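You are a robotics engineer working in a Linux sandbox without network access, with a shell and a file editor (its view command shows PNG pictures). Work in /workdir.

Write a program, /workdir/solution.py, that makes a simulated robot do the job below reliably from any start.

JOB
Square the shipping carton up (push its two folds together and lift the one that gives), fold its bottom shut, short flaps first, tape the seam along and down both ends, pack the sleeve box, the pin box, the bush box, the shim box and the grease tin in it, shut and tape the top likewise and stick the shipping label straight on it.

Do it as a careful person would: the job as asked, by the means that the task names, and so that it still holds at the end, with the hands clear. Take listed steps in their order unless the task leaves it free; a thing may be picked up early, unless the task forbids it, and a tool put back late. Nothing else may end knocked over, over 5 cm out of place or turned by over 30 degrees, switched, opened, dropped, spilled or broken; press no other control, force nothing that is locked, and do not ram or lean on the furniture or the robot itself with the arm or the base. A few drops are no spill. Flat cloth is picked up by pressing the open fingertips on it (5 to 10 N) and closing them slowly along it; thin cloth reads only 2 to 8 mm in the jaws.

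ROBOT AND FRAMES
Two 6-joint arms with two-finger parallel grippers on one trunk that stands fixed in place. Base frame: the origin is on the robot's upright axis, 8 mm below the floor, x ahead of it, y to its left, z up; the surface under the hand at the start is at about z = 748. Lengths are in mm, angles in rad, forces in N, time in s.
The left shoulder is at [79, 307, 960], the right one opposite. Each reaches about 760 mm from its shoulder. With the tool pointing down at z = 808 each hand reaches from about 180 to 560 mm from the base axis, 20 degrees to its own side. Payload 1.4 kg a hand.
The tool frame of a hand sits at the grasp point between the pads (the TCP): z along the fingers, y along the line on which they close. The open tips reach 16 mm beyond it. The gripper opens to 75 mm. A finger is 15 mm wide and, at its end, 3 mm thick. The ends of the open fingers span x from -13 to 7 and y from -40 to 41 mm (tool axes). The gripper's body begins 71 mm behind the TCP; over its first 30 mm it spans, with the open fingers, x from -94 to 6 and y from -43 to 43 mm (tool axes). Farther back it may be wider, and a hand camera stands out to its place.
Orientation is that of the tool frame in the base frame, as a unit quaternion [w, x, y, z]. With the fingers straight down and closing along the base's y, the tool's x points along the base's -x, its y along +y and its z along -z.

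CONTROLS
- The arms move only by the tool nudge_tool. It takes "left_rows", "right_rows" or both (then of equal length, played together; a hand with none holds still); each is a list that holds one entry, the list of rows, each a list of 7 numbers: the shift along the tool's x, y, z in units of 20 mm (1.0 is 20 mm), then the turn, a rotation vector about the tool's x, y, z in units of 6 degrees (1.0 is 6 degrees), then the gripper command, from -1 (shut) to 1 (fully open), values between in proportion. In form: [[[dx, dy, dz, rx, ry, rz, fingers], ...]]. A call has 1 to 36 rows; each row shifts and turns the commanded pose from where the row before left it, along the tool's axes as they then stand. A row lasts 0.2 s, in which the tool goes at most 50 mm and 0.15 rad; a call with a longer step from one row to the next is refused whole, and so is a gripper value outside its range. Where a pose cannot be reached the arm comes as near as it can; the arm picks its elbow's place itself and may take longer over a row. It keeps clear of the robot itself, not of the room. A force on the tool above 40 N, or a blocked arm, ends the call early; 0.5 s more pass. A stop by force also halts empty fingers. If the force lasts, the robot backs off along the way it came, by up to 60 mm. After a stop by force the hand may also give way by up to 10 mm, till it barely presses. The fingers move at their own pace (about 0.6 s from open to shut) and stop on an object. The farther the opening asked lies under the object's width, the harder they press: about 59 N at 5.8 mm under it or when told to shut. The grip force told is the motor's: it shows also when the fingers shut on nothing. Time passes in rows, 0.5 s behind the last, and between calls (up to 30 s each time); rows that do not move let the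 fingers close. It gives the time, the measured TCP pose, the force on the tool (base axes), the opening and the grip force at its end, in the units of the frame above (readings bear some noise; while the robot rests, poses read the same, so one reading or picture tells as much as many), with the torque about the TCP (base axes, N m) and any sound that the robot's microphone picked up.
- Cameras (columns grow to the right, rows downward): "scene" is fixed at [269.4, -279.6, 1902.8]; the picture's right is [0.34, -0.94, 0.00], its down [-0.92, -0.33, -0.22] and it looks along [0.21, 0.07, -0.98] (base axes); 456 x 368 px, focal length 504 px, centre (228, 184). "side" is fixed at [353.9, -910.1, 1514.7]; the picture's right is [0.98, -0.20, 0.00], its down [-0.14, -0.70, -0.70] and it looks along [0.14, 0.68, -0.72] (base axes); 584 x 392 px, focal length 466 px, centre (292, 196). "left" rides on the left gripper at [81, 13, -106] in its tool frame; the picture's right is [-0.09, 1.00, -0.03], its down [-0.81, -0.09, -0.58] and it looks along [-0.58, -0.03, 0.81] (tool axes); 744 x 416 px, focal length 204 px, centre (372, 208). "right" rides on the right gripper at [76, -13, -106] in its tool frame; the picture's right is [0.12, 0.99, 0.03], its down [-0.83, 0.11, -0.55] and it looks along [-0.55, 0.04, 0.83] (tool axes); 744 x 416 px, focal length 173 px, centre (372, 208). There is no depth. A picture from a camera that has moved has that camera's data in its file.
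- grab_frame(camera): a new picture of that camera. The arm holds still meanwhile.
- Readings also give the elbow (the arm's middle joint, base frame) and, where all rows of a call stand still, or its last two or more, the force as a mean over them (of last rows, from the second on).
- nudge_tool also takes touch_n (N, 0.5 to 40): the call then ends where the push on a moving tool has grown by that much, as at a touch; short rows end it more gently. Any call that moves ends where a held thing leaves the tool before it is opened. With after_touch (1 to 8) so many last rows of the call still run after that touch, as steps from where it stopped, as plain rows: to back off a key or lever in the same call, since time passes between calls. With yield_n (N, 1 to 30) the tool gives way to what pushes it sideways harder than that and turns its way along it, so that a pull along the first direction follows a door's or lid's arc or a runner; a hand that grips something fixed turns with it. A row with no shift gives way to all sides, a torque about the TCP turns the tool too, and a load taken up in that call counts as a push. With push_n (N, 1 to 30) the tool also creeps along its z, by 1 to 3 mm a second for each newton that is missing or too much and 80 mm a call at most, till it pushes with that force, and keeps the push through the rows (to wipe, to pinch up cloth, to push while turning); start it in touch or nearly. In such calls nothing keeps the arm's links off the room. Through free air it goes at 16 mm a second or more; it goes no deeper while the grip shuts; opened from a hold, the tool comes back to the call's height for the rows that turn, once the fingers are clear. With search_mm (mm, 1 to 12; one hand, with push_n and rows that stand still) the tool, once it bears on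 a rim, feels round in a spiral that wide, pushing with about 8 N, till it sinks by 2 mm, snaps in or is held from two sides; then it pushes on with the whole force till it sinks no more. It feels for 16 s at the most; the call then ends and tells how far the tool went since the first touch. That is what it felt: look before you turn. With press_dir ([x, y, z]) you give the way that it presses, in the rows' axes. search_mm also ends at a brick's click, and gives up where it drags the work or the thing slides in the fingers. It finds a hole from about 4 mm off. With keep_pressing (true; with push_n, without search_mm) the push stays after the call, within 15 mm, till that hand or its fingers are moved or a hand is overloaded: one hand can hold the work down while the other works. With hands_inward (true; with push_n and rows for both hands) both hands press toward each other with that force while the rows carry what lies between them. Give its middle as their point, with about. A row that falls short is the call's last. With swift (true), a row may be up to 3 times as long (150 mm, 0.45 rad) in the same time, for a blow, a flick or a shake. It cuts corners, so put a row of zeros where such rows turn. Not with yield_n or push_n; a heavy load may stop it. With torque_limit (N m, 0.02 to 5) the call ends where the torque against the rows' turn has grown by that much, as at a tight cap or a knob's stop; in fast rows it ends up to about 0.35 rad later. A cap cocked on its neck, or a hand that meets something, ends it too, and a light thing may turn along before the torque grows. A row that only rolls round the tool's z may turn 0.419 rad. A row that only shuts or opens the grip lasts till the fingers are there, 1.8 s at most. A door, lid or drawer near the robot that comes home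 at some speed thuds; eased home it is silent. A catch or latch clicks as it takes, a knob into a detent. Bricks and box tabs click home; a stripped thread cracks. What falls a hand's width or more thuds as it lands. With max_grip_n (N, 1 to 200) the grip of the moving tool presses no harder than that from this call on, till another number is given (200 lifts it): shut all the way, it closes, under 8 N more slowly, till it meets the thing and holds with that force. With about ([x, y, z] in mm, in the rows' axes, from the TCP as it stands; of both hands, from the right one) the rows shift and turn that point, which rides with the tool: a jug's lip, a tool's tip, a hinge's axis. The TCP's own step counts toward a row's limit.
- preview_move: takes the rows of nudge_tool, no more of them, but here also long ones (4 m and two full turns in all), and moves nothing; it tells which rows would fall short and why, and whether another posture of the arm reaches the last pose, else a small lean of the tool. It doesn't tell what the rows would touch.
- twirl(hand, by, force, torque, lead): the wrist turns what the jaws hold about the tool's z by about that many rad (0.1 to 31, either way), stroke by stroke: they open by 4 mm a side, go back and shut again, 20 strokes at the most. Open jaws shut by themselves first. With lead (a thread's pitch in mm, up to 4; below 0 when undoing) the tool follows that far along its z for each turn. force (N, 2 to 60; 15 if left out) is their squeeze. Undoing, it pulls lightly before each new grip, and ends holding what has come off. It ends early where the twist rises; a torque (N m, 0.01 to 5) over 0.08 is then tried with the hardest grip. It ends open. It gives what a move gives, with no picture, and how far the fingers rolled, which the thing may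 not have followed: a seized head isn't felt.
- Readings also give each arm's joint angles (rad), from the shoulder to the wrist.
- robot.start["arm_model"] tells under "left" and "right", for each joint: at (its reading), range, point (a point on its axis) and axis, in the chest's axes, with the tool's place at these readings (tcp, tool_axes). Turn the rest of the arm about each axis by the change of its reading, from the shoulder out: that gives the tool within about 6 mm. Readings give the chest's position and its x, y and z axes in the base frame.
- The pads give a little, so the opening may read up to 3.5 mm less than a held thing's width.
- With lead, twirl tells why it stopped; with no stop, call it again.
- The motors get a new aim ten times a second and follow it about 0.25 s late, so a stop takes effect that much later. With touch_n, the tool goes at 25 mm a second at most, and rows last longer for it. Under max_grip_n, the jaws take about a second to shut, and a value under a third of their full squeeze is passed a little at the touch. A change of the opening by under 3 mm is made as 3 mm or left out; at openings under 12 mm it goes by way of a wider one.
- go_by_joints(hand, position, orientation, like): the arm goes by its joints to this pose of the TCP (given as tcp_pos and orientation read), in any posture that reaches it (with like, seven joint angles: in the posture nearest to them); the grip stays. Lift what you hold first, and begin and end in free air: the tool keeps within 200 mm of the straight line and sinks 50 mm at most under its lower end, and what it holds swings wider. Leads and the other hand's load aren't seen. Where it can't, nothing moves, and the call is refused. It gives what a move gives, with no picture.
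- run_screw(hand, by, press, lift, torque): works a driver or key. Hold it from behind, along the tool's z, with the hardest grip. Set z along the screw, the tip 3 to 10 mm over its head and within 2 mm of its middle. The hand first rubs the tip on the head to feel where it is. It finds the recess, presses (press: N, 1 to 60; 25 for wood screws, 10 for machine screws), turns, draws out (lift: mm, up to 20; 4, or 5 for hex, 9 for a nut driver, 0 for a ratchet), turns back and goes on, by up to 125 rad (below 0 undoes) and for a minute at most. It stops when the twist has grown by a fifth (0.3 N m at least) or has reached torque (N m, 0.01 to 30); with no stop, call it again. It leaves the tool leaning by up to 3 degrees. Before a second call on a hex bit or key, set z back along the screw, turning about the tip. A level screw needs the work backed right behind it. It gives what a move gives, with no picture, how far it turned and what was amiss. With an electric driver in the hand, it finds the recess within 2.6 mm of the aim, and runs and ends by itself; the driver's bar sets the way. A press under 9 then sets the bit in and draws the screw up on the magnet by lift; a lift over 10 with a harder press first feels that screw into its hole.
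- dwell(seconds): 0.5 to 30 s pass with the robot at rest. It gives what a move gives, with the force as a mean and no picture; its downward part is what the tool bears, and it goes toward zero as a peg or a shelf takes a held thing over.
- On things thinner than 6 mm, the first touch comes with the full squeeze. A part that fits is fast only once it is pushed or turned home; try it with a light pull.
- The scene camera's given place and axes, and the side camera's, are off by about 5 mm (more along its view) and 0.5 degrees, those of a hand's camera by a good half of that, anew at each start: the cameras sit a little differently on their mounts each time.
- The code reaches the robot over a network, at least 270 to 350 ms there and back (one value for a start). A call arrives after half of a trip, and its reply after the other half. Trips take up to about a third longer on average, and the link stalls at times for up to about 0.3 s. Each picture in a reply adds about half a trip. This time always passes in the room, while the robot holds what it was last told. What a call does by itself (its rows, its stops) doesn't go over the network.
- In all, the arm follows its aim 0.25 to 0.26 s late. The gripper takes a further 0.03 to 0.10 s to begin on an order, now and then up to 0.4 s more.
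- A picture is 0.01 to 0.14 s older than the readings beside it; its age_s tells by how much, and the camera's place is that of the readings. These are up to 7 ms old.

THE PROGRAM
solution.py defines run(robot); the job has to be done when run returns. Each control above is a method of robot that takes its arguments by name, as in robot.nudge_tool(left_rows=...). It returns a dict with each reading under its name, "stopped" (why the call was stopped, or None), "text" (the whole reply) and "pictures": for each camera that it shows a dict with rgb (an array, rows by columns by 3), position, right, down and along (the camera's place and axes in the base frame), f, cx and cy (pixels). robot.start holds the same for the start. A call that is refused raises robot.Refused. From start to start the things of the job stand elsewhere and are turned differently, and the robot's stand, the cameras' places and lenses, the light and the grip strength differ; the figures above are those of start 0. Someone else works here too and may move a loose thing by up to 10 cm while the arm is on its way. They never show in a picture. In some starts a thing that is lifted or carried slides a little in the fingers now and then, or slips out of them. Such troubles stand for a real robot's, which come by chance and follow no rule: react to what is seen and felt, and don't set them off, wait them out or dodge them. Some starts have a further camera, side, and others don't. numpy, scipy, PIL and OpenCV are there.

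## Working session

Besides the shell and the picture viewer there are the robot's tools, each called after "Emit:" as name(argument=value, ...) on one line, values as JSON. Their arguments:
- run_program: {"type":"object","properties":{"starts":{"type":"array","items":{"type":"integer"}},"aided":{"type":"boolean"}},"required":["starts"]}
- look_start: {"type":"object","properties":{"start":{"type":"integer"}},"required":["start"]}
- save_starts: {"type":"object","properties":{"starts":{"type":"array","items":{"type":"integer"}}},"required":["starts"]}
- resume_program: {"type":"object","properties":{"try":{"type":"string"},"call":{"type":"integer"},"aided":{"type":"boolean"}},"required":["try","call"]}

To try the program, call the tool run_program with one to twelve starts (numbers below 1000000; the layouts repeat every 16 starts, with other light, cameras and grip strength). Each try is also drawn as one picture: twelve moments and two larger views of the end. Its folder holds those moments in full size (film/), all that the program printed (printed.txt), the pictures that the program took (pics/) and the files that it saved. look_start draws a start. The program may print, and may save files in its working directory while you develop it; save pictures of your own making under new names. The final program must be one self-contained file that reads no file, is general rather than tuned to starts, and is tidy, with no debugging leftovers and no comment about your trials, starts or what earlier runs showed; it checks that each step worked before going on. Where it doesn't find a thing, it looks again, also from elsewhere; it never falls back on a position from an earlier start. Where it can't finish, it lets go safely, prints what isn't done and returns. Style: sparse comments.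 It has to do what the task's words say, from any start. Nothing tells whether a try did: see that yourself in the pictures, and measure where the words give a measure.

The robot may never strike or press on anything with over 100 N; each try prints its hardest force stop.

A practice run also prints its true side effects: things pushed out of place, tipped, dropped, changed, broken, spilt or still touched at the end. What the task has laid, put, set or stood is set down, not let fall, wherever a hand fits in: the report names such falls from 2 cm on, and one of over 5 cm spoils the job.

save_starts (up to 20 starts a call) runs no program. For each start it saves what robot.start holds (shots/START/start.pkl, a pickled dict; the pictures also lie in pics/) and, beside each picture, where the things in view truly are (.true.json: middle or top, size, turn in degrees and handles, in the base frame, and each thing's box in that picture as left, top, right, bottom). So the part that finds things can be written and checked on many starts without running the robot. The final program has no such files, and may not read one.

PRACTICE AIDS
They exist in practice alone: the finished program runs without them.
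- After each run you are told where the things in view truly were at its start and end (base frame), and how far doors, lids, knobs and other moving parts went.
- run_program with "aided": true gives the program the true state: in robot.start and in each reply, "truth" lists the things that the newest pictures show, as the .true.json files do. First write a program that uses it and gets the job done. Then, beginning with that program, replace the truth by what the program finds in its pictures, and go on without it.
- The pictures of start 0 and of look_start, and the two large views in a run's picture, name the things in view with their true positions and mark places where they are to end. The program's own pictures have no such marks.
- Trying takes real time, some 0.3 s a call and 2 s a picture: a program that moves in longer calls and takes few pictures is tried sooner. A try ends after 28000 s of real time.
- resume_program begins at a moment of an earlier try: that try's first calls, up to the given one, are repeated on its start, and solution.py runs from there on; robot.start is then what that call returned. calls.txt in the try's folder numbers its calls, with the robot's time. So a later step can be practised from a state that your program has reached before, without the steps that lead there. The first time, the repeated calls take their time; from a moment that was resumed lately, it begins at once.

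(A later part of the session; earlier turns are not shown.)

```bash
cd /workdir && cat src/job.py
```

```text
def roller_at(point, pull, lean, hold):
    """The tool's pose for the gun's roller at this point, with the handle leant (degrees) the way of the pull."""
    down = -math.cos(lean * DEG) * EZ - math.sin(lean * DEG) * pull
    R = frame(cross(EZ, pull), down)
    return point + R @ (hold[0] - ROLLER), R @ hold[1], 0


WORK = Gun.hold(20, 180)


class Packer(Handler):
    def drag(self, way):
        """Slides the flat carton under the open fingertips."""
        carton, right = self.carton, self.right
        path = [body + t * way for t in (0.3, 0.6, 1) for body in carton.bodies()]

        def pose(t, heading, tilt, across):
            return tip_at(carton.p + t * way + across * carton.ahead + 6.3 * EZ, hand(level(heading), tilt), 75, TIP + 5 * EX)

        style = self.arrange(lambda *style: [(path, {"right": pose(t, *style)}) for t in (0, 1)],
                             (-40, 0, -40), (70, 20, 40), "slide the carton", path)
        self.travel(right, *shifted(pose(0, *style), 30 * EZ))
        self.go(right, pose(0, *style), at(push=-12 * EZ), at(push=3 * unit(way) - 12 * EZ), speed=40)
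        self.go(right, pose(1, *style), speed=40, rest=1)
        note("dragged", right.p - right.aim[0])
        self.go(right, at(push=-6 * EZ), at(push=NO_PUSH), shifted(pose(1, *style), 40 * EZ))
        carton.p = carton.p + 0.85 * way
        self.watch(shift=20, opening=0)

    def align(self):
        """Slides the flat carton to where both hands get at its folds."""
        for enough in (0.5, 0.4, 0.3):
            way = self.site(self.carton, Packer.square, (-100, -120, 0), (170, 120, 0), enough)
            if not way.any():
                break
            self.drag(way)

    def square(self):
        """Holds the lower layer by the left fold, and lifts the right fold and pushes it over toward that."""
        carton, left, right = self.carton, self.left, self.right
        c, u, v = carton.origin(), carton.R[:, 0], carton.R[:, 1]
        shapes = {angle: c + panels(angle * DEG) @ carton.R.T for angle in (2, 135, 90, 60)}

        def pin(along, tilt, lean):
            return tip_at(c + along * u - 124.5 * v + CARD * EZ, hand(v, tilt, lean, 90))

        def scoop(angle, across, lean, heading, roll):
            R = turn(heading * DEG * EZ) @ hand(v, 0, lean, roll)
            radial, radius = math.cos(angle * DEG) * u + math.sin(angle * DEG) * EZ, max(130, 146 - angle / 2)
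            point = c + 110 * u + across * v + CARD * EZ + radius * radial - 6 * cross(radial, v)
            return tip_at(point, R, 75, TIP - 40.5 * EY)

        def plan(*style):
            for angle, blocks in shapes.items():
                yield blocks, {"left": pin(*style[:3]), "right": shifted(scoop(angle, *style[3:]), 16 * u * (angle < 5))}

        style = self.arrange(plan, (-20, 30, -25, -36, 34, -30, -20), (30, 40, 15, -20, 50, 20, 20), "square the carton",
                             shapes[135] + 25 * EZ)
        pose = pin(*style[:3])
        self.travel(left, *shifted(pose, 25 * EZ - 10 * v))
        self.go(left, shifted(pose, 3 * EZ - 10 * v), speed=40)
        self.settle(left, within=1)
        self.go(left, shifted(pose, 3 * EZ + 6 * v), speed=20, rest=1)
        self.go(left, shifted(pose, 6 * v), at(push=3 * v - 12 * EZ), speed=20, rest=1)
        pose = scoop(1, *style[3:])
        self.travel(right, *shifted(pose, 16 * u + 30 * EZ))
        self.go(right, shifted(pose, 16 * u), speed=30)
        self.settle(right, within=1)
        self.go(right, shifted(pose, 14 * u - 3 * EZ), shifted(pose, -7 * u - 3 * EZ), speed=20, rest=1)
        self.go(right, *[scoop(a, *style[3:]) for a in (8, 16, 24)], speed=30)
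        self.go(right, *[scoop(a, *style[3:]) for a in range(33, 144, 10)], speed=70, rest=2)
        self.robot.dwell(seconds=3.5)
        note(ang("w"))
        self.go(right, *[scoop(a, *style[3:]) for a in range(133, 90, -10)], speed=70)
        note(ang("w"))
        self.go(right, shifted(scoop(90, *style[3:]), 45 * u), speed=25)
        note(ang("w"))
        self.go(left, at(push=NO_PUSH), at(left.aim[0] + 20 * EZ - 25 * v))
        left.idle = right.idle = True
        carton.opening = 90 * DEG
        carton.p += c - carton.origin()
        self.watch(opening=0.15)
        note(ang("w"))

    def tip_up(self, x, y, heading):
        """Stands the lying carton on its far end: lifts its upper flap, carries it pinched and eases it over."""
        carton, arm = self.carton, self.right
        u, v, yaw = carton.seam, carton.ahead, carton.turn_to(heading)
        own = carton.bodies() - carton.p
        flap = int(np.argmax(own.mean(1) @ (EZ - v)))
        far, near, half = (own @ v).max(), (own @ v).min(), own[..., 2].max()
        heel, tip = far * v - half * EZ, (near + 22) * v + (half - CARD / 2) * EZ
        first, last = carton.p + heel, vec(x, y, self.rig.table) - turn(yaw * EZ) @ (half * v)
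        stages = {}
        for angle in (0, 8, 16, 25, 32, 37, 42, 47, 52, 55, 65, 74, 82, 90):
            t = np.clip((angle - 32) / 20, 0, 1)
            R = turn(t * yaw * EZ) @ turn(-angle * DEG * u)
            p = first + t * (last - first) - R @ heel + 25 * (25 < angle < 55) * EZ
            stages[angle] = p, R, p + np.delete(own, flap, axis=0) @ R.T

        def pose(angle, style, opening, back=0):
            p, R, _ = stages[angle]
            along, heading = style
            askew = turn((angle - np.clip(angle, 25, 65)) * DEG * u)
            return tip_at(p + R @ (tip + along * u - back * v), R @ askew @ hand(v, 90, heading, -90 * SIGN[arm.side]), opening)

        def plan(*style):
            yield 1.2 - abs(style[0]) / 70
            for angle, opening, back in ((0, 40, 31), (90, 40, 30), (65, 0, 0), (52, 0, 0), (32, 0, 0), (25, 0, 0), (0, 40, 0)):
                yield stages[angle][2], {arm.side: pose(angle, style, opening, back)}

        style = self.arrange(plan, (-50, -40), (50, 40), "stand the carton up",
                             [body for p, R, _ in list(stages.values())[4:] for body in p + own @ R.T])
        self.travel(arm, *pose(0, style, 40, 31))
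        self.go(arm, pose(0, style, 40), speed=50)
        self.settle(arm)
        self.go(arm, *[pose(a, style, 16) for a in (0, 8, 16, 25)], speed=50, rest=1)
        self.grip(arm, 0)
        note(ang("w"), arm.p - arm.aim[0], arm.gap)
        self.go(arm, at(push=1.7 * EZ), *[pose(a, style, 0) for a in (32, 37, 42, 47, 52)], speed=70, spin=0.3, rest=1)
        self.settle(arm, within=4)
        note(ang("w"), arm.p - arm.aim[0], arm.gap)
        self.go(arm, (*pose(55, style, 0), NO_PUSH), pose(65, style, 0), pose(74, style, 0),
                *[pose(a, style, 16) for a in (82, 90)], speed=45, spin=0.3, rest=1)
        note(ang("w"), arm.p - arm.aim[0], arm.gap)
        self.go(arm, at(opening=40), at(), pose(90, style, 40, 35), speed=60)
        arm.idle = True
        carton.p, carton.R = stages[90][0], stages[90][1] @ carton.R
        self.watch(shift=15, opening=0.1, flaps=0.1)
        note(ang("w", "kbf", "ftf"))

    def shift(self, x, y, heading):
        """Slides the standing carton."""
        carton = self.carton
        yaw, way = carton.turn_to(heading), vec(x, y, carton.p[2]) - carton.p
        self.clasp([(carton.p + t * way, turn(t * yaw * EZ), 0) for t in np.linspace(0, 1, 5)], 6 + carton.upper,
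                   (75, 0, 5), (80, 0, 27))

    def lay_over(self):
        """Rolls the standing carton onto its far side."""
        carton = self.carton
        held, stages = carton.p - 20 * carton.ahead, []
        for angle in range(0, 91, 15):
            R = turn(-angle * DEG * carton.seam)
            p = held + 0.6 * angle * carton.ahead
            p[2] = self.rig.table - ((carton.bodies() - held) @ R.T)[..., 2].min() + 8 * (0 < angle < 60)
            stages.append((p, R, 0.9 * (0 < angle < 90)))
        self.clasp(stages, 7, (78, 0, 0), (88, 90, 0))

    def clasp(self, stages, squeeze, low, high):
        """Moves the carton between the left pads and the right fingertips through (held point, turn, lift) stages."""
        carton = self.carton
        u, v, held = carton.seam, carton.ahead, stages[0][0]
        path = [p + (carton.bodies() - held) @ R.T for p, R, _ in stages]
        yaws = [math.atan2(R @ u @ v, R @ u @ u) for _, R, _ in stages]

        def hands(k, style, off=0, force=squeeze):
            p, R, lift = stages[k]
            pitch, spin, up, tilt, lean, roll, follow = style
            pads = R @ turn(spin * DEG * u) @ hand(u, pitch)
            prop = turn((yaws[-1] / 2 + follow * (yaws[k] - yaws[-1] / 2)) * EZ) @ hand(v, tilt, lean, -roll)
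            return {"left": (*tip_at(p + up * EZ - (116 + off) * R @ u, pads, 50), lift * EZ + force * R @ u),
                    "right": (*tip_at(p + up * EZ + (117 + off) * R @ u, prop), lift * EZ - force * R @ u)}

        def plan(*style):
            for k in range(len(stages) - 1, -1, -2):
                yield path[k], hands(k, style)
            for k in (0, -1):
                yield path[k], hands(k, style, 25, 0)

        style = self.arrange(plan, (*low, 0, 25, 0, 0), (*high, 70, 70, 110, 1), "move the carton", np.vstack(path))
        for side, arm in self.arms.items():
            self.travel(arm, *hands(0, style, 25)[side][:3])
        self.move(**hands(0, style, 8, 0), speed=50)
        self.settle(*self.arms.values())
        self.both([hands(0, style, 0, force) for force in range(squeeze + 1)], speed=20)
        for k in range(1, len(stages)):
            self.both([hands(k, style)], speed=50, spin=0.3, rest=1)
            note(ang("w"), self.left.p - self.left.aim[0], self.right.p - self.right.aim[0])
        self.both([hands(-1, style, 0, force) for force in range(squeeze, -1, -1)] + [hands(-1, style, 25, 0)], speed=40)
        self.left.idle = self.right.idle = True
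        p, R, _ = stages[-1]
        carton.p, carton.R = p + R @ (carton.p - held), R @ carton.R
        self.watch(shift=15)

    def bend(self, poses, first, last, force):
        """Follows the flaps from their first angles (one for each hand), pushing as hard as they turn out to need."""
        arms = [self.arms[side] for side in first]
        floor = vec(*first.values())
        angles, forces, asked = floor, np.full(len(arms), force), floor.min()
        for _ in range(18):
            steps = np.linspace(asked, min(last, angles.min() + 12 + asked / 6), 5)[1:]
            asked = steps[-1]
            self.move(**{side: [poses(side, max(a, first[side]), 0, f * min(1, max(a, first[side]) / 12)) for a in steps]
                         for side, f in zip(first, forces)}, speed=40, rest=1)
            lag = vec(*[(arm.aim[0] - arm.p) @ unit(arm.push) for arm in arms])
            angles, forces = np.maximum(asked, floor) - lag, np.clip(forces + 0.09 * lag, 0.4 * force, 2 * force)
            note(round(asked), angles, forces, ang("lbf", "rbf", "fbf", "kbf") if not self.carton.upper else ang("ltf", "rtf", "ftf", "ktf"))
            if angles.min() > last - 4:
                break

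    def crease(self, toward, goal, force, slope, low, high, aid=None):
        """Folds two opposite flaps at once, so that the pushes on the carton cancel. The right hand's faces this way."""
        carton = self.carton
        ahead = carton.ahead
        hinges = {side: carton.hinge(s * toward) for side, s in SIGN.items()}
        numbers = [hinge[0] for hinge in hinges.values()]
        whole = carton.bodies()
        rest = np.delete(whole, [3 * k + 1 + carton.upper for k in numbers + [1, 3]], axis=0)

        def pose(style, side, angle, off=0, force=0):
            s = SIGN[side]
            tilt, lean, roll = np.reshape(style, (2, 3))[int(s > 0)]
            point = on_flap(hinges[side], angle, 57, off + 3 + 19 * math.tan(max(0, slope - angle) * DEG))
            point -= s * carton.seam * 15 * math.tan(lean * DEG) * np.clip((50 - angle) / 30, 0, 1) * abs(toward @ ahead)
            point -= 50 * carton.seam * bool(aid and s < 0)
            inward = -s * toward * math.cos(max(slope, angle) * DEG) - EZ * math.sin(max(slope, angle) * DEG)
            return *tip_at(point, hand(ahead, tilt, s * lean, -s * roll)), force * inward

        def plan(*style):
            for blocks, angle, off in ((rest, goal, 0), (whole, 0, 20), (rest, 0.6 * goal - 15, 20), (rest, 30, 0)):
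                yield blocks, {side: pose(style, side, angle, off) for side in SIGN}

        def touch(*sides):
            for side in sides:
                self.travel(self.arms[side], *poses(side, 0, 20)[:3])
            self.move(**{side: poses(side, 0, 8) for side in sides}, speed=40)
            self.settle(*[self.arms[side] for side in sides])
            self.move(**{side: poses(side, 0) for side in sides}, speed=20)

        poses = functools.partial(pose, self.arrange(plan, low, high, "fold the flaps"))
        if aid:
            away = self.hold_down(numbers[0], aid, [poses("left", 0, 20), poses("left", aid)])
            touch("left")
            self.bend(poses, {"left": 0}, aid, force)
            carton.flaps[carton.upper, numbers[0]] = aid * DEG
            self.go(self.right, at(push=NO_PUSH), *away, speed=70)
            note("away", ang("ltf", "rtf", "ftf", "ktf"))
            touch("right")
        else:
            touch("left", "right")
        self.bend(poses, {"left": aid or 0, "right": 0}, goal, force)
        self.robot.dwell(seconds=4)
        back = np.linspace(goal, 0.6 * goal - 15, 6)
        self.move(**{side: [poses(side, a, 0, force * max(0, 1 - k / 3)) for k, a in enumerate(back)]
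                     + [poses(side, back[-1], 25)] for side in SIGN}, speed=50)
        carton.flaps[carton.upper, numbers] = 0.59 * goal * DEG
        self.left.idle = self.right.idle = True

    def hold_down(self, number, angle, helpers):
        """Lays the right fingers along both short flaps, clear of a long flap at this angle; gives the way out."""
        carton, right = self.carton, self.right
        ajar = self.obstacles()
        carton.flaps[carton.upper, 1::2] = 88 * DEG
        flaps = carton.flaps.copy()
        flaps[carton.upper] = np.roll([angle, 150, -7, 150], number) * DEG
        blocks = carton.bodies(flaps=flaps)

        def pose(up, along, across, tilt, heading):
            R = turn(-tilt * DEG * carton.seam) @ turn(heading * DEG * EZ) @ hand(carton.seam, -40)
            return tip_at(carton.p + along * carton.seam + across * carton.ahead + (44 + up) * EZ, R)

        def plan(*style):
            for up in (-10, 30, 70):
                yield blocks, {"right": pose(up, *style)}
            for helper in helpers:
                yield (), {"right": pose(0, *style), "left": helper}

        style = self.arrange(plan, (-60, -24, -30, -22), (-52, 20, 6, 8), "hold the short flaps down", least=-0.2)
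        self.travel(right, *pose(70, *style), blocks=ajar)
        self.settle(right, within=2.5)
        self.go(right, (*pose(0, *style), -5 * EZ), speed=40, rest=1)
        note("bar", right.p - right.aim[0], ang("ltf", "rtf", "ftf", "ktf"))
        return [pose(70, *style)]

    def fold_short_flaps(self, goal):
        self.crease(self.carton.seam, goal, 3.8, 14, (-10, 15, 60) * 2, (40, 32, 120) * 2)

    def shut_bottom(self):
        self.fold_short_flaps(148)
        self.crease(self.carton.ahead, 90, 5.0, 45, (-30, 40, 70, 16, 40, 50), (-16, 65, 130, 30, 65, 110))
        self.watch(shift=15, flaps=[[0.2], [0]])

    def shut_top(self):
        self.fold_short_flaps(102)
        self.crease(-self.carton.ahead, 90, 5.0, 45, (16, 40, 50, -30, 40, 70), (30, 65, 130, -16, 65, 130), 38)
        self.watch(shift=15, flaps=[[0], [0.2]])

    def pack(self):
        shim, tin, sleeve, pin, bush = self.items
        floor = 2 * CARD
        for item, side in ((sleeve, -1), (pin, 1)):
            self.stow(item, side * (item.size[0] / 2 + 4), floor)
        for item, side in ((tin, 0), (bush, -1), (shim, 1)):
            self.stow(item, side * (item.size[0] / 2 + tin.size[0] / 2 + 6), floor + pin.size[2])

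    @persistent
    def stow(self, item, along, height):
        """Sets the item on the carton's middle line."""
        carton, right = self.carton, self.right
        blocks = carton.bodies()
        goal = item.moved(vec(*carton.p[:2], self.rig.table + height) + along * carton.seam, frame(EZ, carton.seam))

        def way_in(opening, hold, sway, swing):
            return [goal.moved(goal.p + sway * min(1, up / 50) * carton.seam,
                               turn(swing * DEG * max(0, up - 40) / 140 * carton.seam) @ goal.R).held(hold, opening, up)
                    for up in (195 - height, 110, 70, 40, 0)]

        def entry(tilt, flip, sway, swing):
            yield (LENGTH / 2 - abs(along + sway) - item.size[0] / 2 - 3) / 8
            for pose in way_in(item.width + 8, item.hold(tilt, 180 * (flip > 0)), sway, swing):
                yield blocks, {"right": pose}

        tilt, flip, *style = self.arrange(entry, (-20, -1, -12, 0), (35, 1, 12, 16), f"pack the {item.name}", least=-0.2)
        self.fetch(item, tilt, (-180, 180))
        right.hold = item.hold(tilt, 180 * (flip > 0))
        path = way_in(0, right.hold, *style)
        self.travel(right, *path[0])
        self.settle(right, within=2.5)
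        snap("right", tag="held")
        self.go(right, *path[1:4], speed=70)
        self.put(right, goal, item.width + 8)
        self.standing.remove(item)
        self.go(right, *way_in(item.width + 8, right.hold, *style)[2::-1], speed=100)
        snap("right", tag="packed")
        right.idle = True

    def tape(self):
        """Rolls the gun up the right end, along the seam and down the left end, while the left hand holds the carton."""
        carton, left, right = self.carton, self.left, self.right
        pull, far, top = -carton.seam, carton.ahead, carton.p + 50 * EZ
        flaps = carton.flaps.copy()
        flaps[carton.upper] = 90 * DEG
        blocks = carton.bodies(flaps=flaps)
        right.edge = (ROLLER - HANDLE) @ WORK[1], EZ @ WORK[1]
        error = np.zeros(3)

        def roller(along, up, lean, push=NO_PUSH):
            return *roller_at(top + error + along * pull + up * EZ, pull, lean, WORK), push

        def straddle(up, along, heading, tilt, opening=50):
            return tip_at(top + along * pull + up * EZ, hand(turn(heading * DEG * EZ) @ -pull, tilt), opening, TIP + 5 * EX)

        def steady(up, along, across, heading, tilt, roll):
            R = hand(turn(heading * DEG * EZ) @ -pull, tilt, 0, roll)
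            return tip_at(top + along * pull + across * far + up * EZ, R, 0, TIP + 5 * EX)

        def plan(*style):
            for spot in ((128, -60, 55, -5 * pull), (128, 0, 55, -5 * pull), (88, 14, 52, -6 * EZ), (190, -60, 25)):
                yield blocks, {"right": roller(*spot), "left": (*steady(3, *style[3:]), -22 * EZ)}
            for spot in ((-150, -60, -3), (-45, 14, 10, -6 * EZ), (-128, 0, -3, 5 * pull)):
                yield blocks, {"right": roller(*spot), "left": (*straddle(3, *style[:3]), -16 * EZ)}
            yield blocks, {"left": straddle(62, *style[:3], 70)}
            yield blocks, {"right": roller(20, 14, 28), "left": shifted(steady(25, *style[3:]), 25 * far)}

        def tell(tag):
            r = right.tip - top
            note(tag, vec(r @ pull, r[2], r @ far), ang(), [l for l in self.last["text"].split("\n") if "heard" in l])

        def roll(along, up, lean, push):
            self.go(right, roller(along, up, lean, push), speed=30, spin=0.2, rest=1)
            tell((along, up))
            miss = top + along * pull + up * EZ - right.tip
            if abs(miss @ unit(push)) > 16:
                raise Failure("the roller has left the carton")
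            error[:] += 0.6 * (miss - (miss @ unit(push)) * unit(push))

        style = self.arrange(plan, (15, -20, 35, -40, 30, -70, 35, -40), (65, 20, 62, 50, 50, 0, 68, 40), "tape the seam")
        self.travel(left, *straddle(62, *style[:3], 70))
        carton.flaps = flaps
        self.settle(left)
        self.go(left, straddle(36, *style[:3], 70), (*straddle(0, *style[:3]), -16 * EZ), speed=25, rest=1)
        self.travel(right, *roller(-150, -60, -3)[:3])
        self.go(right, roller(-132, -60, -3), speed=30)
        self.settle(right)
        self.go(right, roller(-126, -60, -3), at(push=5 * pull), speed=20, rest=2)
        tell("on")
        roll(-126, -10, -3, 5 * pull)
        self.go(right, roller(-126, 0, -3, 4 * pull), roller(-122, 20, 0, 2 * pull), roller(-80, 20, 5), speed=25, rest=1)
        self.settle(right, within=3)
        tell("over")
        self.go(right, roller(-80, 12, 5), at(push=-6 * EZ), speed=20, rest=1)
        tell("top")
        error += (right.tip - top - error - 10 * EZ) * EZ
        roll(-80, 12, 5, -6 * EZ)
        roll(-45, 12, 10, -6 * EZ)
        self.go(left, at(push=NO_PUSH), shifted(straddle(30, *style[:3]), 20 * pull))
        self.travel(left, *shifted(steady(25, *style[3:]), 25 * far))
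        for along, lean in ((0, 22), (50, 38), (88, 52)):
            roll(along, 12, lean, -6 * EZ)
        self.go(left, steady(15, *style[3:]), steady(0, *style[3:]), at(push=-22 * EZ), speed=40)
        for along, force in ((105, 5), (112, 4), (119, 3), (126, 2)):
            self.go(right, roller(along, 12, 55, -force * EZ), speed=20, spin=0.2, rest=1)
            tell(along)
        error *= 0
        self.go(right, roller(134, -12, 55), speed=25, rest=1)
        self.settle(right, within=3)
        tell("off")
        self.go(right, roller(126, -12, 55), speed=25)
        roll(126, -12, 55, -5 * pull)
        roll(126, -40, 55, -5 * pull)
        roll(126, -66, 55, -5 * pull)
        self.go(right, roller(135, -66, 45), roller(170, -60, 20), roller(240, -60, 10), speed=60, spin=0.3, rest=1)
        tell("cut")
        self.go(left, at(push=NO_PUSH), steady(40, *style[3:]))
        right.edge = FINGER_EDGE
        left.idle = True

    @persistent
    def take_gun(self, gun):
        self.fetch(gun, 20, (180, 180), self.reserved)
        self.right.idle = True

    def stick_label(self):
        """Lays the label along the front flap, free end first, and presses it on."""
        left, right, carton, label = self.left, self.right, self.carton, self.label
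        blocks = carton.bodies()
        goal, u = carton.p + 50 * EZ - 38 * carton.R[:, 2], carton.seam

        def grasp(along, tilt, heading, roll):
            return hand(turn(heading * DEG * EZ) @ along, tilt, 0, math.copysign(90, roll))

        def pinch(back, up, opening, *style):
            return tip_at(label.p - (42 + back) * label.R[:, 1] + (75 + up) * EZ, grasp(label.R[:, 1], *style), opening)

        def lay(angle, opening, back, _, *style):
            point = goal + (57 - back - 101 * math.cos(angle * DEG)) * u + 101 * math.sin(angle * DEG) * EZ
            return tip_at(point, grasp(u, 62, *style), opening)

        def dab(along, up, heading, tilt, roll):
            return tip_at(goal + along * u + up * EZ, hand(level(heading), tilt, 0, roll))

        def plan(*style):
            yield 1 - abs(style[1]) / 60
            for back in (35, 0):
                yield blocks, {"left": pinch(back, 0, 30, *style[:3])}
            yield blocks, {"left": lay(50, 0, 0, *style[:3])}
            for along in (45, 0):
                yield blocks, {"right": dab(along, 2, *style[3:]), "left": lay(4, 0, 0, *style[:3])}

        def press(along):
            self.go(right, at(push=NO_PUSH), at(right.aim[0] + 12 * EZ), dab(along, 12, *style[3:]), dab(along, 0, *style[3:]),
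                    at(push=-8 * EZ), speed=40, rest=3)

        style = self.arrange(plan, (60, -25, -1, 0, 0, -90), (90, 25, 1.1, 120, 35, 90), "stick the label on")
        self.travel(left, *pinch(35, 0, 30, *style[:3]))
        self.settle(left)
        snap("left", tag="label")
        self.go(left, pinch(0, 0, 30, *style[:3]), speed=40, rest=1)
        self.settle(left)
        self.grip(left, 0)
        self.go(left, *[pinch(back, up, 0, *style[:3]) for back, up in ((0, 15), (5, 35), (15, 70), (20, 110))], speed=40, rest=1)
        snap("left", tag="label")
        left.carried = placed(np.c_[np.linspace((0, 20, -12), (0, 85, -45), 3), np.full(3, 38)], TIP, left.aim[1].T @ label.R)
        self.travel(left, *shifted(lay(50, 0, 0, *style[:3]), 45 * EZ))
        left.unload()
        self.settle(left)
        snap("left", tag="label")
        self.go(left, *[lay(a, 0, 0, *style[:3]) for a in (50, 40, 30, 20, 10, 4)], speed=35, rest=1)
        self.settle(left)
        self.travel(right, *dab(45, 25, *style[3:]))
        self.settle(right)
        for along in (45, 22, 0):
            press(along)
        self.go(left, lay(7, 10, 0, *style[:3]), rest=3)
        self.go(left, lay(7, 10, 40, *style[:3]), speed=30, rest=1)
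        self.withdraw(left)
        for along in (-22, -45):
            press(along)
        self.go(right, at(push=NO_PUSH), dab(-45, 60, *style[3:]))
        right.idle = True

    def prepare(self):
        self.survey()

    def lay_out(self):
        """Decides where the carton is to be folded and taped, and clears that part of the table."""
        self.home = copy.copy(self.gun)
        far = max(0, 77 - self.bench.inland(vec(400, -170, 0)))
        self.spot = vec(420 + far, far - 185, 6 - far / 8)
        self.tape_spot = vec(452 + far / 2, min(-215, self.label.p[1] - 205), 40)
        ghost = Carton(self.carton.p, self.carton.R, 90)
        ghost.flaps[0] = 90 * DEG
        self.spot += self.site(ghost.placed(*self.spot, self.rig.table, 270), Packer.turn_for_tape, (-25, -55, -6), (25, 10, 6), 0.25)
        self.reserved = [block(vec(0, -440, self.rig.table), 800 * EX, 560 * EY, 100 * EZ)]
        self.clear(cubes(ghost.placed(*self.spot, self.rig.table, 270).solid() + (0, 0, 0, 55)), self.gun)

    def stand_up(self):
        self.tip_up(*self.spot)

    def turn_for_tape(self):
        self.shift(*self.tape_spot)

    def seal(self):
        self.take_gun(self.gun)
        self.tape()

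    def park(self):
        self.set_aside(self.gun)
        self.watch()

    def turn_back(self):
        spot = vec(max(440, self.spot[0]), -200, 8)
        self.shift(*spot + self.site(self.carton.placed(*spot, self.rig.table), Packer.lay_over, (-25, -110, -10), (40, 50, 12)))

    def return_gun(self):
        self.put_back(self.gun, self.home)
        self.watch()

    def finish(self):
        self.withdraw(self.left, self.right)
```

```bash
cd /workdir && cat src/handle.py src/sight.py
```

```text
def persistent(step):
    """Repeats a step with a thing that was moved or has slipped."""
    def repeat(self, thing, *arguments, **options):
        for _ in range(5):
            try:
                return step(self, thing, *arguments, **options)
            except Missed as trouble:
                note("MISSED", trouble)
                self.recover(thing)
        raise Failure(f"the {thing.name} cannot be held")
    return repeat


def cubes(balls):
    return list(balls[:, None, :3] + (2 * CORNERS - 1) * balls[:, None, 3:])


class Handler(Observer):
    reserved, rehearsing = (), False

    def loose(self):
        return [thing for thing in (self.gun, *self.items)
                if thing in self.standing and thing not in (self.left.load, self.right.load)]

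    def fixtures(self):
        return [*self.bench.bodies(), *self.leaflet.bodies(), *self.label.bodies()]

    def arrange(self, plan, low, high, what, path=(), least=0.0):
        """Chooses the style of a plan, and moves things aside that cramp it or lie in the carton's path."""
        if self.rehearsing:
            raise Rehearsal(plan, low, high)
        self.clear(path)
        found = self.search(plan, low, high, self.obstacles(self.carton), (0.7, 0.5, 0.35))
        if found[0] < 0.5:
            free = self.search(plan, low, high, self.fixtures())
            if free[0] >= least and (free[0] > found[0] + 0.15 or found[0] < least):
                self.clear([*path, *cubes(np.vstack([self.swept(plan(*free[1:]), side) for side in SIGN]))])
                found = free
        return self.adopt(plan, found, what, least)

    def site(self, carton, step, low, high, enough=0.55):
        """The least shift and turn (degrees) of an imagined carton that gives a step room."""
        ghost, fixtures, solid = copy.copy(self), self.fixtures(), carton.solid()
        ghost.carton, ghost.rehearsing = carton, True
        try:
            step(ghost)
        except Rehearsal as rehearsal:
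            plan, *ranges = rehearsal.args

        def elsewhere(x, y, yaw, *style):
            R = turn(yaw * DEG * EZ)
            p = carton.p + (x, y, 0) - R @ carton.p
            yield 0.8 - math.hypot(x, y, 4 * yaw) / 500
            if x or y:
                yield (Room(fixtures[1:]).distance(placed(solid, p, R)) - 5) / 15
                yield (self.bench.inland(p + R @ carton.p) - 84) / 15
            for step in plan(*style):
                if isinstance(step, tuple):
                    step = p + step[0] @ R.T, {side: (p + R @ pose[0], R @ pose[1], pose[2]) for side, pose in step[1].items()}
                yield step

        if self.search(plan, *ranges, fixtures, (enough, enough))[0] >= enough:
            return np.zeros(3)
        found = self.search(elsewhere, (*low, *ranges[0]), (*high, *ranges[1]), fixtures, (0.5, 0.4, 0.3, 0.2))
        note("site", vec(*found[1:4]), round(found[0], 2))
        return vec(*found[1:4])

    def clear(self, blocks, spared=None, **options):
        for thing in self.loose():
            if len(blocks) and thing is not spared and Room(blocks).distance(thing.solid()) < 12:
                self.set_aside(thing, blocks, **options)

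    def set_aside(self, thing, blocks=(), **options):
        zone = Room(blocks, self.reserved)
        self.carry(thing, lambda place: [(zone.distance(place.solid()) - 12) / 25], **options)

    def approach(self, arm, place, hold):
        for up in (50, 0):
            yield place.bodies()[1:], {arm.side: place.held(hold, place.wide, up)}

    def take(self, arm, thing, hold):
        self.travel(arm, *thing.held(hold, thing.wide, 50))
        expected = thing.p
        seen = thing.track([self.view(arm.side)])
        note("hover", round(seen, 2), thing.p - expected)
        if seen < 0.2 or np.linalg.norm(thing.p - expected) > 15:
            raise Missed(f"the {thing.name} has moved")
        self.go(arm, thing.held(hold, thing.wide, 24), speed=60, rest=1)
        self.settle(arm, within=2)
        if self.go(arm, thing.held(hold, thing.wide), speed=50, rest=1) or arm.p[2] > arm.aim[0][2] + 8:
            raise Missed(f"the fingers do not get round the {thing.name}")
        note("down", arm.p - arm.aim[0])
        self.settle(arm, within=2)
        self.grip(arm, 0, rest=6, max_grip_n=thing.grip)
        if abs(arm.gap - thing.width) > 7:
            raise Missed(f"the {thing.name} is not between the fingers")
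        p, R = arm.aim
        arm.load, arm.hold, arm.burden = thing, hold, (thing.weight, (thing.bodies().mean((0, 1)) - p) @ R)
        arm.carried = placed(thing.balls, -hold[0] @ hold[1], hold[1].T)
        self.go(arm, at(p + 25 * EZ), speed=50, rest=1)
        note("took", round(arm.gap - thing.width, 1), arm.p - arm.aim[0], inhand(arm))

    def put(self, arm, goal, opening):
        self.go(arm, goal.held(arm.hold, 0, 10), speed=60, rest=1)
        self.settle(arm, within=2)
        note("above", inhand(arm))
        self.go(arm, goal.held(arm.hold, 0, -2), speed=20)
        arm.load.p, arm.load.R = goal.p, goal.R
        arm.unload()
        self.go(arm, at(), rest=1)
        note("put", arm.p - arm.aim[0])
        self.grip(arm, opening, max_grip_n=200)
        self.go(arm, goal.held(arm.hold, opening, 40), speed=60)
        arm.idle = True

    def recover(self, thing):
        for arm in self.arms.values():
            if arm.load is thing:
                arm.unload()
                thing.p = vec(*arm.p[:2], self.rig.table)
            elif not arm.idle and not arm.load and arm.p[2] < self.rig.table + 55:
                self.grip(arm, thing.wide)
                self.go(arm, at(arm.aim[0] + 45 * EZ), speed=60)
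            arm.idle = True
        self.locate(thing)

    @persistent
    def carry(self, thing, wish, more=((), ()), near=None, leeway=(300, 480, 180), insist=True):
        """Moves a thing to a free place on the table at which the wish, a plan with more style, is comfortable."""
        others, near = Room(self.obstacles(thing, self.bench)), near or thing

        def spot(x, y, yaw):
            return thing.moved(vec(near.p[0] + x, near.p[1] + y, self.rig.table), turn(yaw * DEG * EZ) @ near.R)

        def pick(*grip):
            yield 0.92 - 0.65 * math.sqrt(abs(grip[2]) / thing.holds[1][2])
            if not arm.load:
                yield from self.approach(arm, thing, thing.hold(*grip))

        def plan(tilt, heading, lean, x, y, yaw, *style):
            goal = spot(x, y, yaw)
            yield 1.05 - math.hypot(x, y) / 1000
            yield (self.bench.inland(goal.bodies()).min() - 3) / 20
            yield (others.distance(goal.solid()) - 8) / 15
            yield from wish(goal, *style)
            yield from self.approach(arm, goal, arm.hold if arm.load else thing.hold(tilt, heading, lean))
            yield from pick(tilt, heading, lean)

        arms, reached = sorted(self.arms.values(), key=lambda arm: SIGN[arm.side] * (thing.p[1] + 120)), False
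        for arm in [arm for arm in arms if arm.load is thing] or [arm for arm in arms if not arm.load]:
            low, high = (*thing.holds[0], *-vec(*leeway), *more[0]), (*thing.holds[1], *leeway, *more[1])
            carried, arm.carried = arm.carried, np.zeros((0, 4))
            found = self.search(pick, *thing.holds, self.obstacles(thing), (0.2, 0.2))
            if found[0] >= 0.2:
                reached, found = True, self.search(plan, low, high, self.obstacles(thing))
            arm.carried = carried
            if found[0] >= 0.2:
                break
        else:
            if insist and not arm.load:
                self.clear(self.reserved if reached else cubes(thing.solid() + (0, 0, 0, 25)), thing, insist=False)
                return self.carry(thing, wish, more, near, leeway, False)
            note("cannot", thing.name, round(found[0], 2))
            raise NoRoom(f"there is no room to move the {thing.name}")
        style = self.adopt(plan, found, f"move the {thing.name}")
        goal = spot(*style[3:6])
        if not arm.load:
            self.take(arm, thing, thing.hold(*style[:3]))
        self.travel(arm, *goal.held(arm.hold, 0, 40))
        self.put(arm, goal, thing.wide)

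    def fetch(self, thing, tilt, headings, blocks=()):
        """Takes a thing with the right hand; where it lies awkwardly it is first moved, to beyond the blocks."""
        zone = Room(blocks, self.carton.bodies())

        def pick(place, heading):
            yield from self.approach(self.right, place, thing.hold(tilt, heading))

        def wish(place, heading):
            yield (zone.distance(place.solid()) - 12) / 25
            yield from pick(place, heading)

        plan, more = functools.partial(pick, thing), (headings[:1], headings[1:])
        for attempt in range(3):
            found = self.search(plan, *more, self.obstacles(thing))
            if found[0] > 0.15 or attempt == 2:
                break
            self.carry(thing, wish, more)
        heading, = self.adopt(plan, found, f"take the {thing.name}")
        self.take(self.right, thing, thing.hold(tilt, heading))

    def put_back(self, thing, home):
        def wish(place, *grip):
            for end in (place, home):
                yield from self.approach(self.right, end, thing.hold(*grip))

        restore = functools.partial(self.carry, thing, lambda place: [], near=home, leeway=(15, 15, 8), insist=False)
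        try:
            restore()
        except NoRoom:
            self.carry(thing, wish, thing.holds)
            restore()
MIDDLE = vec(520, -170, 0)


class Observer(Planner):
    def __init__(self, robot):
        super().__init__(robot)
        self.bench, self.leaflet, self.label, self.gun, self.items = Bench(), Leaflet(), Label(), Gun(), goods()
        self.standing, self.carton = [], None

    def obstacles(self, *without):
        without += self.left.load, self.right.load
        return [body for thing in self.standing if thing not in without for body in thing.bodies()]

    def outlooks(self, arm, target, distance, blocks, slant=0.5, count=60):
        """Free postures from which the arm's camera looks down at the target, past the fingers."""
        seat, axes = self.rig.mount[arm.side]
        clearance, chance, found = self.judge(arm, blocks), np.random.default_rng(0), []
        for _ in range(150 * count):
            sight = unit(vec(*chance.normal(0, slant, 2), -1))
            R = frame(sight, chance.normal(size=3)) @ turn(vec(-0.33, 0, 0) + chance.normal(0, 0.06, 3)) @ axes.T
            q = self.rig.posture(arm.side, target - distance * chance.uniform(0.85, 1.2) * sight - R @ seat, R, exact=False)
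            if margin(q) > 0.12 and clearance(q) > 30:
                found.append(q)
                if len(found) == count:
                    break
        return found

    def view_from(self, arm, q, blocks=None):
        self.travel(arm, *self.rig.tool(arm.side, q), blocks=blocks)
        arm.idle = True
        return self.view(arm.side)

    def look_at(self, target, distance):
        views = []
        for arm in (self.right, self.left):
            choices = self.outlooks(arm, target, distance, self.obstacles(), count=15)
            if choices and not arm.load:
                views.append(self.view_from(arm, choices[cdist([arm.wanted], choices).argmin()]))
        return views or self.sweep()

    def sweep(self):
        """Pictures of the whole table from high up."""
        if self.standing:
            self.withdraw(self.left, self.right)
        views = []
        for turned, tilt in ((-1, 20), (0, 8), (1, 20)):
            headings = {"left": 33 * turned - 16, "right": 40 * turned - 3}
            self.swing(**{side: (vec(60, -300 * SIGN[side], 1000 + 2 * tilt) + 290 * level(heading),
                                 hand(level(0.6 * heading), tilt), 0) for side, heading in headings.items()})
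            views += [self.view(side) for side in SIGN]
        self.left.idle = self.right.idle = True
        return views

    def calibrate(self):
        """Looks at the flat carton from many postures, and learns from its outline where the hands truly are."""
        rig, views = self.rig, self.sweep()
        for side in SIGN:
            rig.learn_tints([view for view in views if view.name == side])
        grid = level_grid(MIDDLE + rig.table * EZ, 600, 10)
        _, *flat = match(evidence(views, grid, *CARTON_RIM), grid, flat_carton((0, 0, 0)), np.arange(-175, 0, 5) * DEG)
        prior, reaches = (rig.state, rig.weight), (30, 30, 25, 20, 12, 8, 5, 3, 2.5, 2.5)
        flat, seen = fit(views, flat_carton, flat, (30, 30, 0.1), CARTON_RIM, reaches, True)
        if seen < 0.4:
            raise Failure("the flat carton is not to be seen")
        self.find(self.bench, views, reach=1100)
        self.find(self.leaflet, views)
        blocks = [*(self.bench.bodies() + 90 * EZ), *(self.leaflet.bodies() - 30 * EX)]
        for arm in (self.right, self.left):
            choices = np.array(self.outlooks(arm, flat_carton(flat).mean((0, 1)) + rig.table * EZ, 330, blocks, 0.6, 150))
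            picked = [choices[0]]
            while len(picked) < 10:
                picked.append(choices[cdist(choices, picked, w=(9, 2, 1, 1, 1, 0.4)).min(1).argmax()])
            while picked:
                views.append(self.view_from(arm, picked.pop(cdist([arm.wanted], picked).argmin()), blocks))
            self.withdraw(arm)
        rig.state, rig.weight = prior
        flat, seen = fit(views, flat_carton, flat, (30, 30, 0.1), CARTON_RIM, reaches, True)
        note("flat", flat / (1, 1, DEG), round(seen, 2), round(rig.table, 1))
        R = turn(flat[2] * EZ)
        self.carton = Carton(vec(*flat[:2], rig.table) + R @ vec(75, 0, 6.3), R)
        self.standing.append(self.carton)
        return views

    def survey(self):
        views = self.calibrate()
        self.find(self.bench, views, reach=1100)
        for thing in (self.leaflet, self.label, self.gun, *self.items):
            if not self.find(thing, views):
                self.locate(thing)

    def find(self, thing, views, centre=MIDDLE, reach=700):
        def allowed(grid):
            if thing is self.bench:
                return True
            balls = np.c_[grid.reshape(-1, 3)[:, :2], np.full((grid.size // 3, 2), (self.rig.table + 13, 12))]
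            return (Room(self.obstacles(thing)).distances(balls).reshape(grid.shape[:2]) > 0) & (self.bench.inland(grid) > 0)

        score = thing.seek(views, centre, reach, allowed)
        seen = thing.track(views, 8, 0.05 * (thing in self.items and thing not in self.standing))
        note(thing.name, vec(*thing.p[:2], turn_of(thing.R)[2] / DEG), f"{score:.2f} {seen:.2f} {thing.scale:.3f}")
        found = score > 0.15 and seen > 0.2 or thing is self.bench
        if found and thing not in self.standing:
            self.standing.append(thing)
        return found

    def locate(self, thing):
        """Looks for a thing round its last place, and then over the whole table."""
        last = thing.p
        for distance, reach in ((260, 140), (380, 300)):
            if self.find(thing, self.look_at(last, distance), last, reach):
                return
        if not self.find(thing, self.sweep()):
            raise Failure(f"the {thing.name} is not to be found")

    def watch(self, **doubts):
        if self.carton.track(self.look_at(self.carton.p, 330), **doubts) < 0.3:
            raise Failure("the carton is not where it should be")
```

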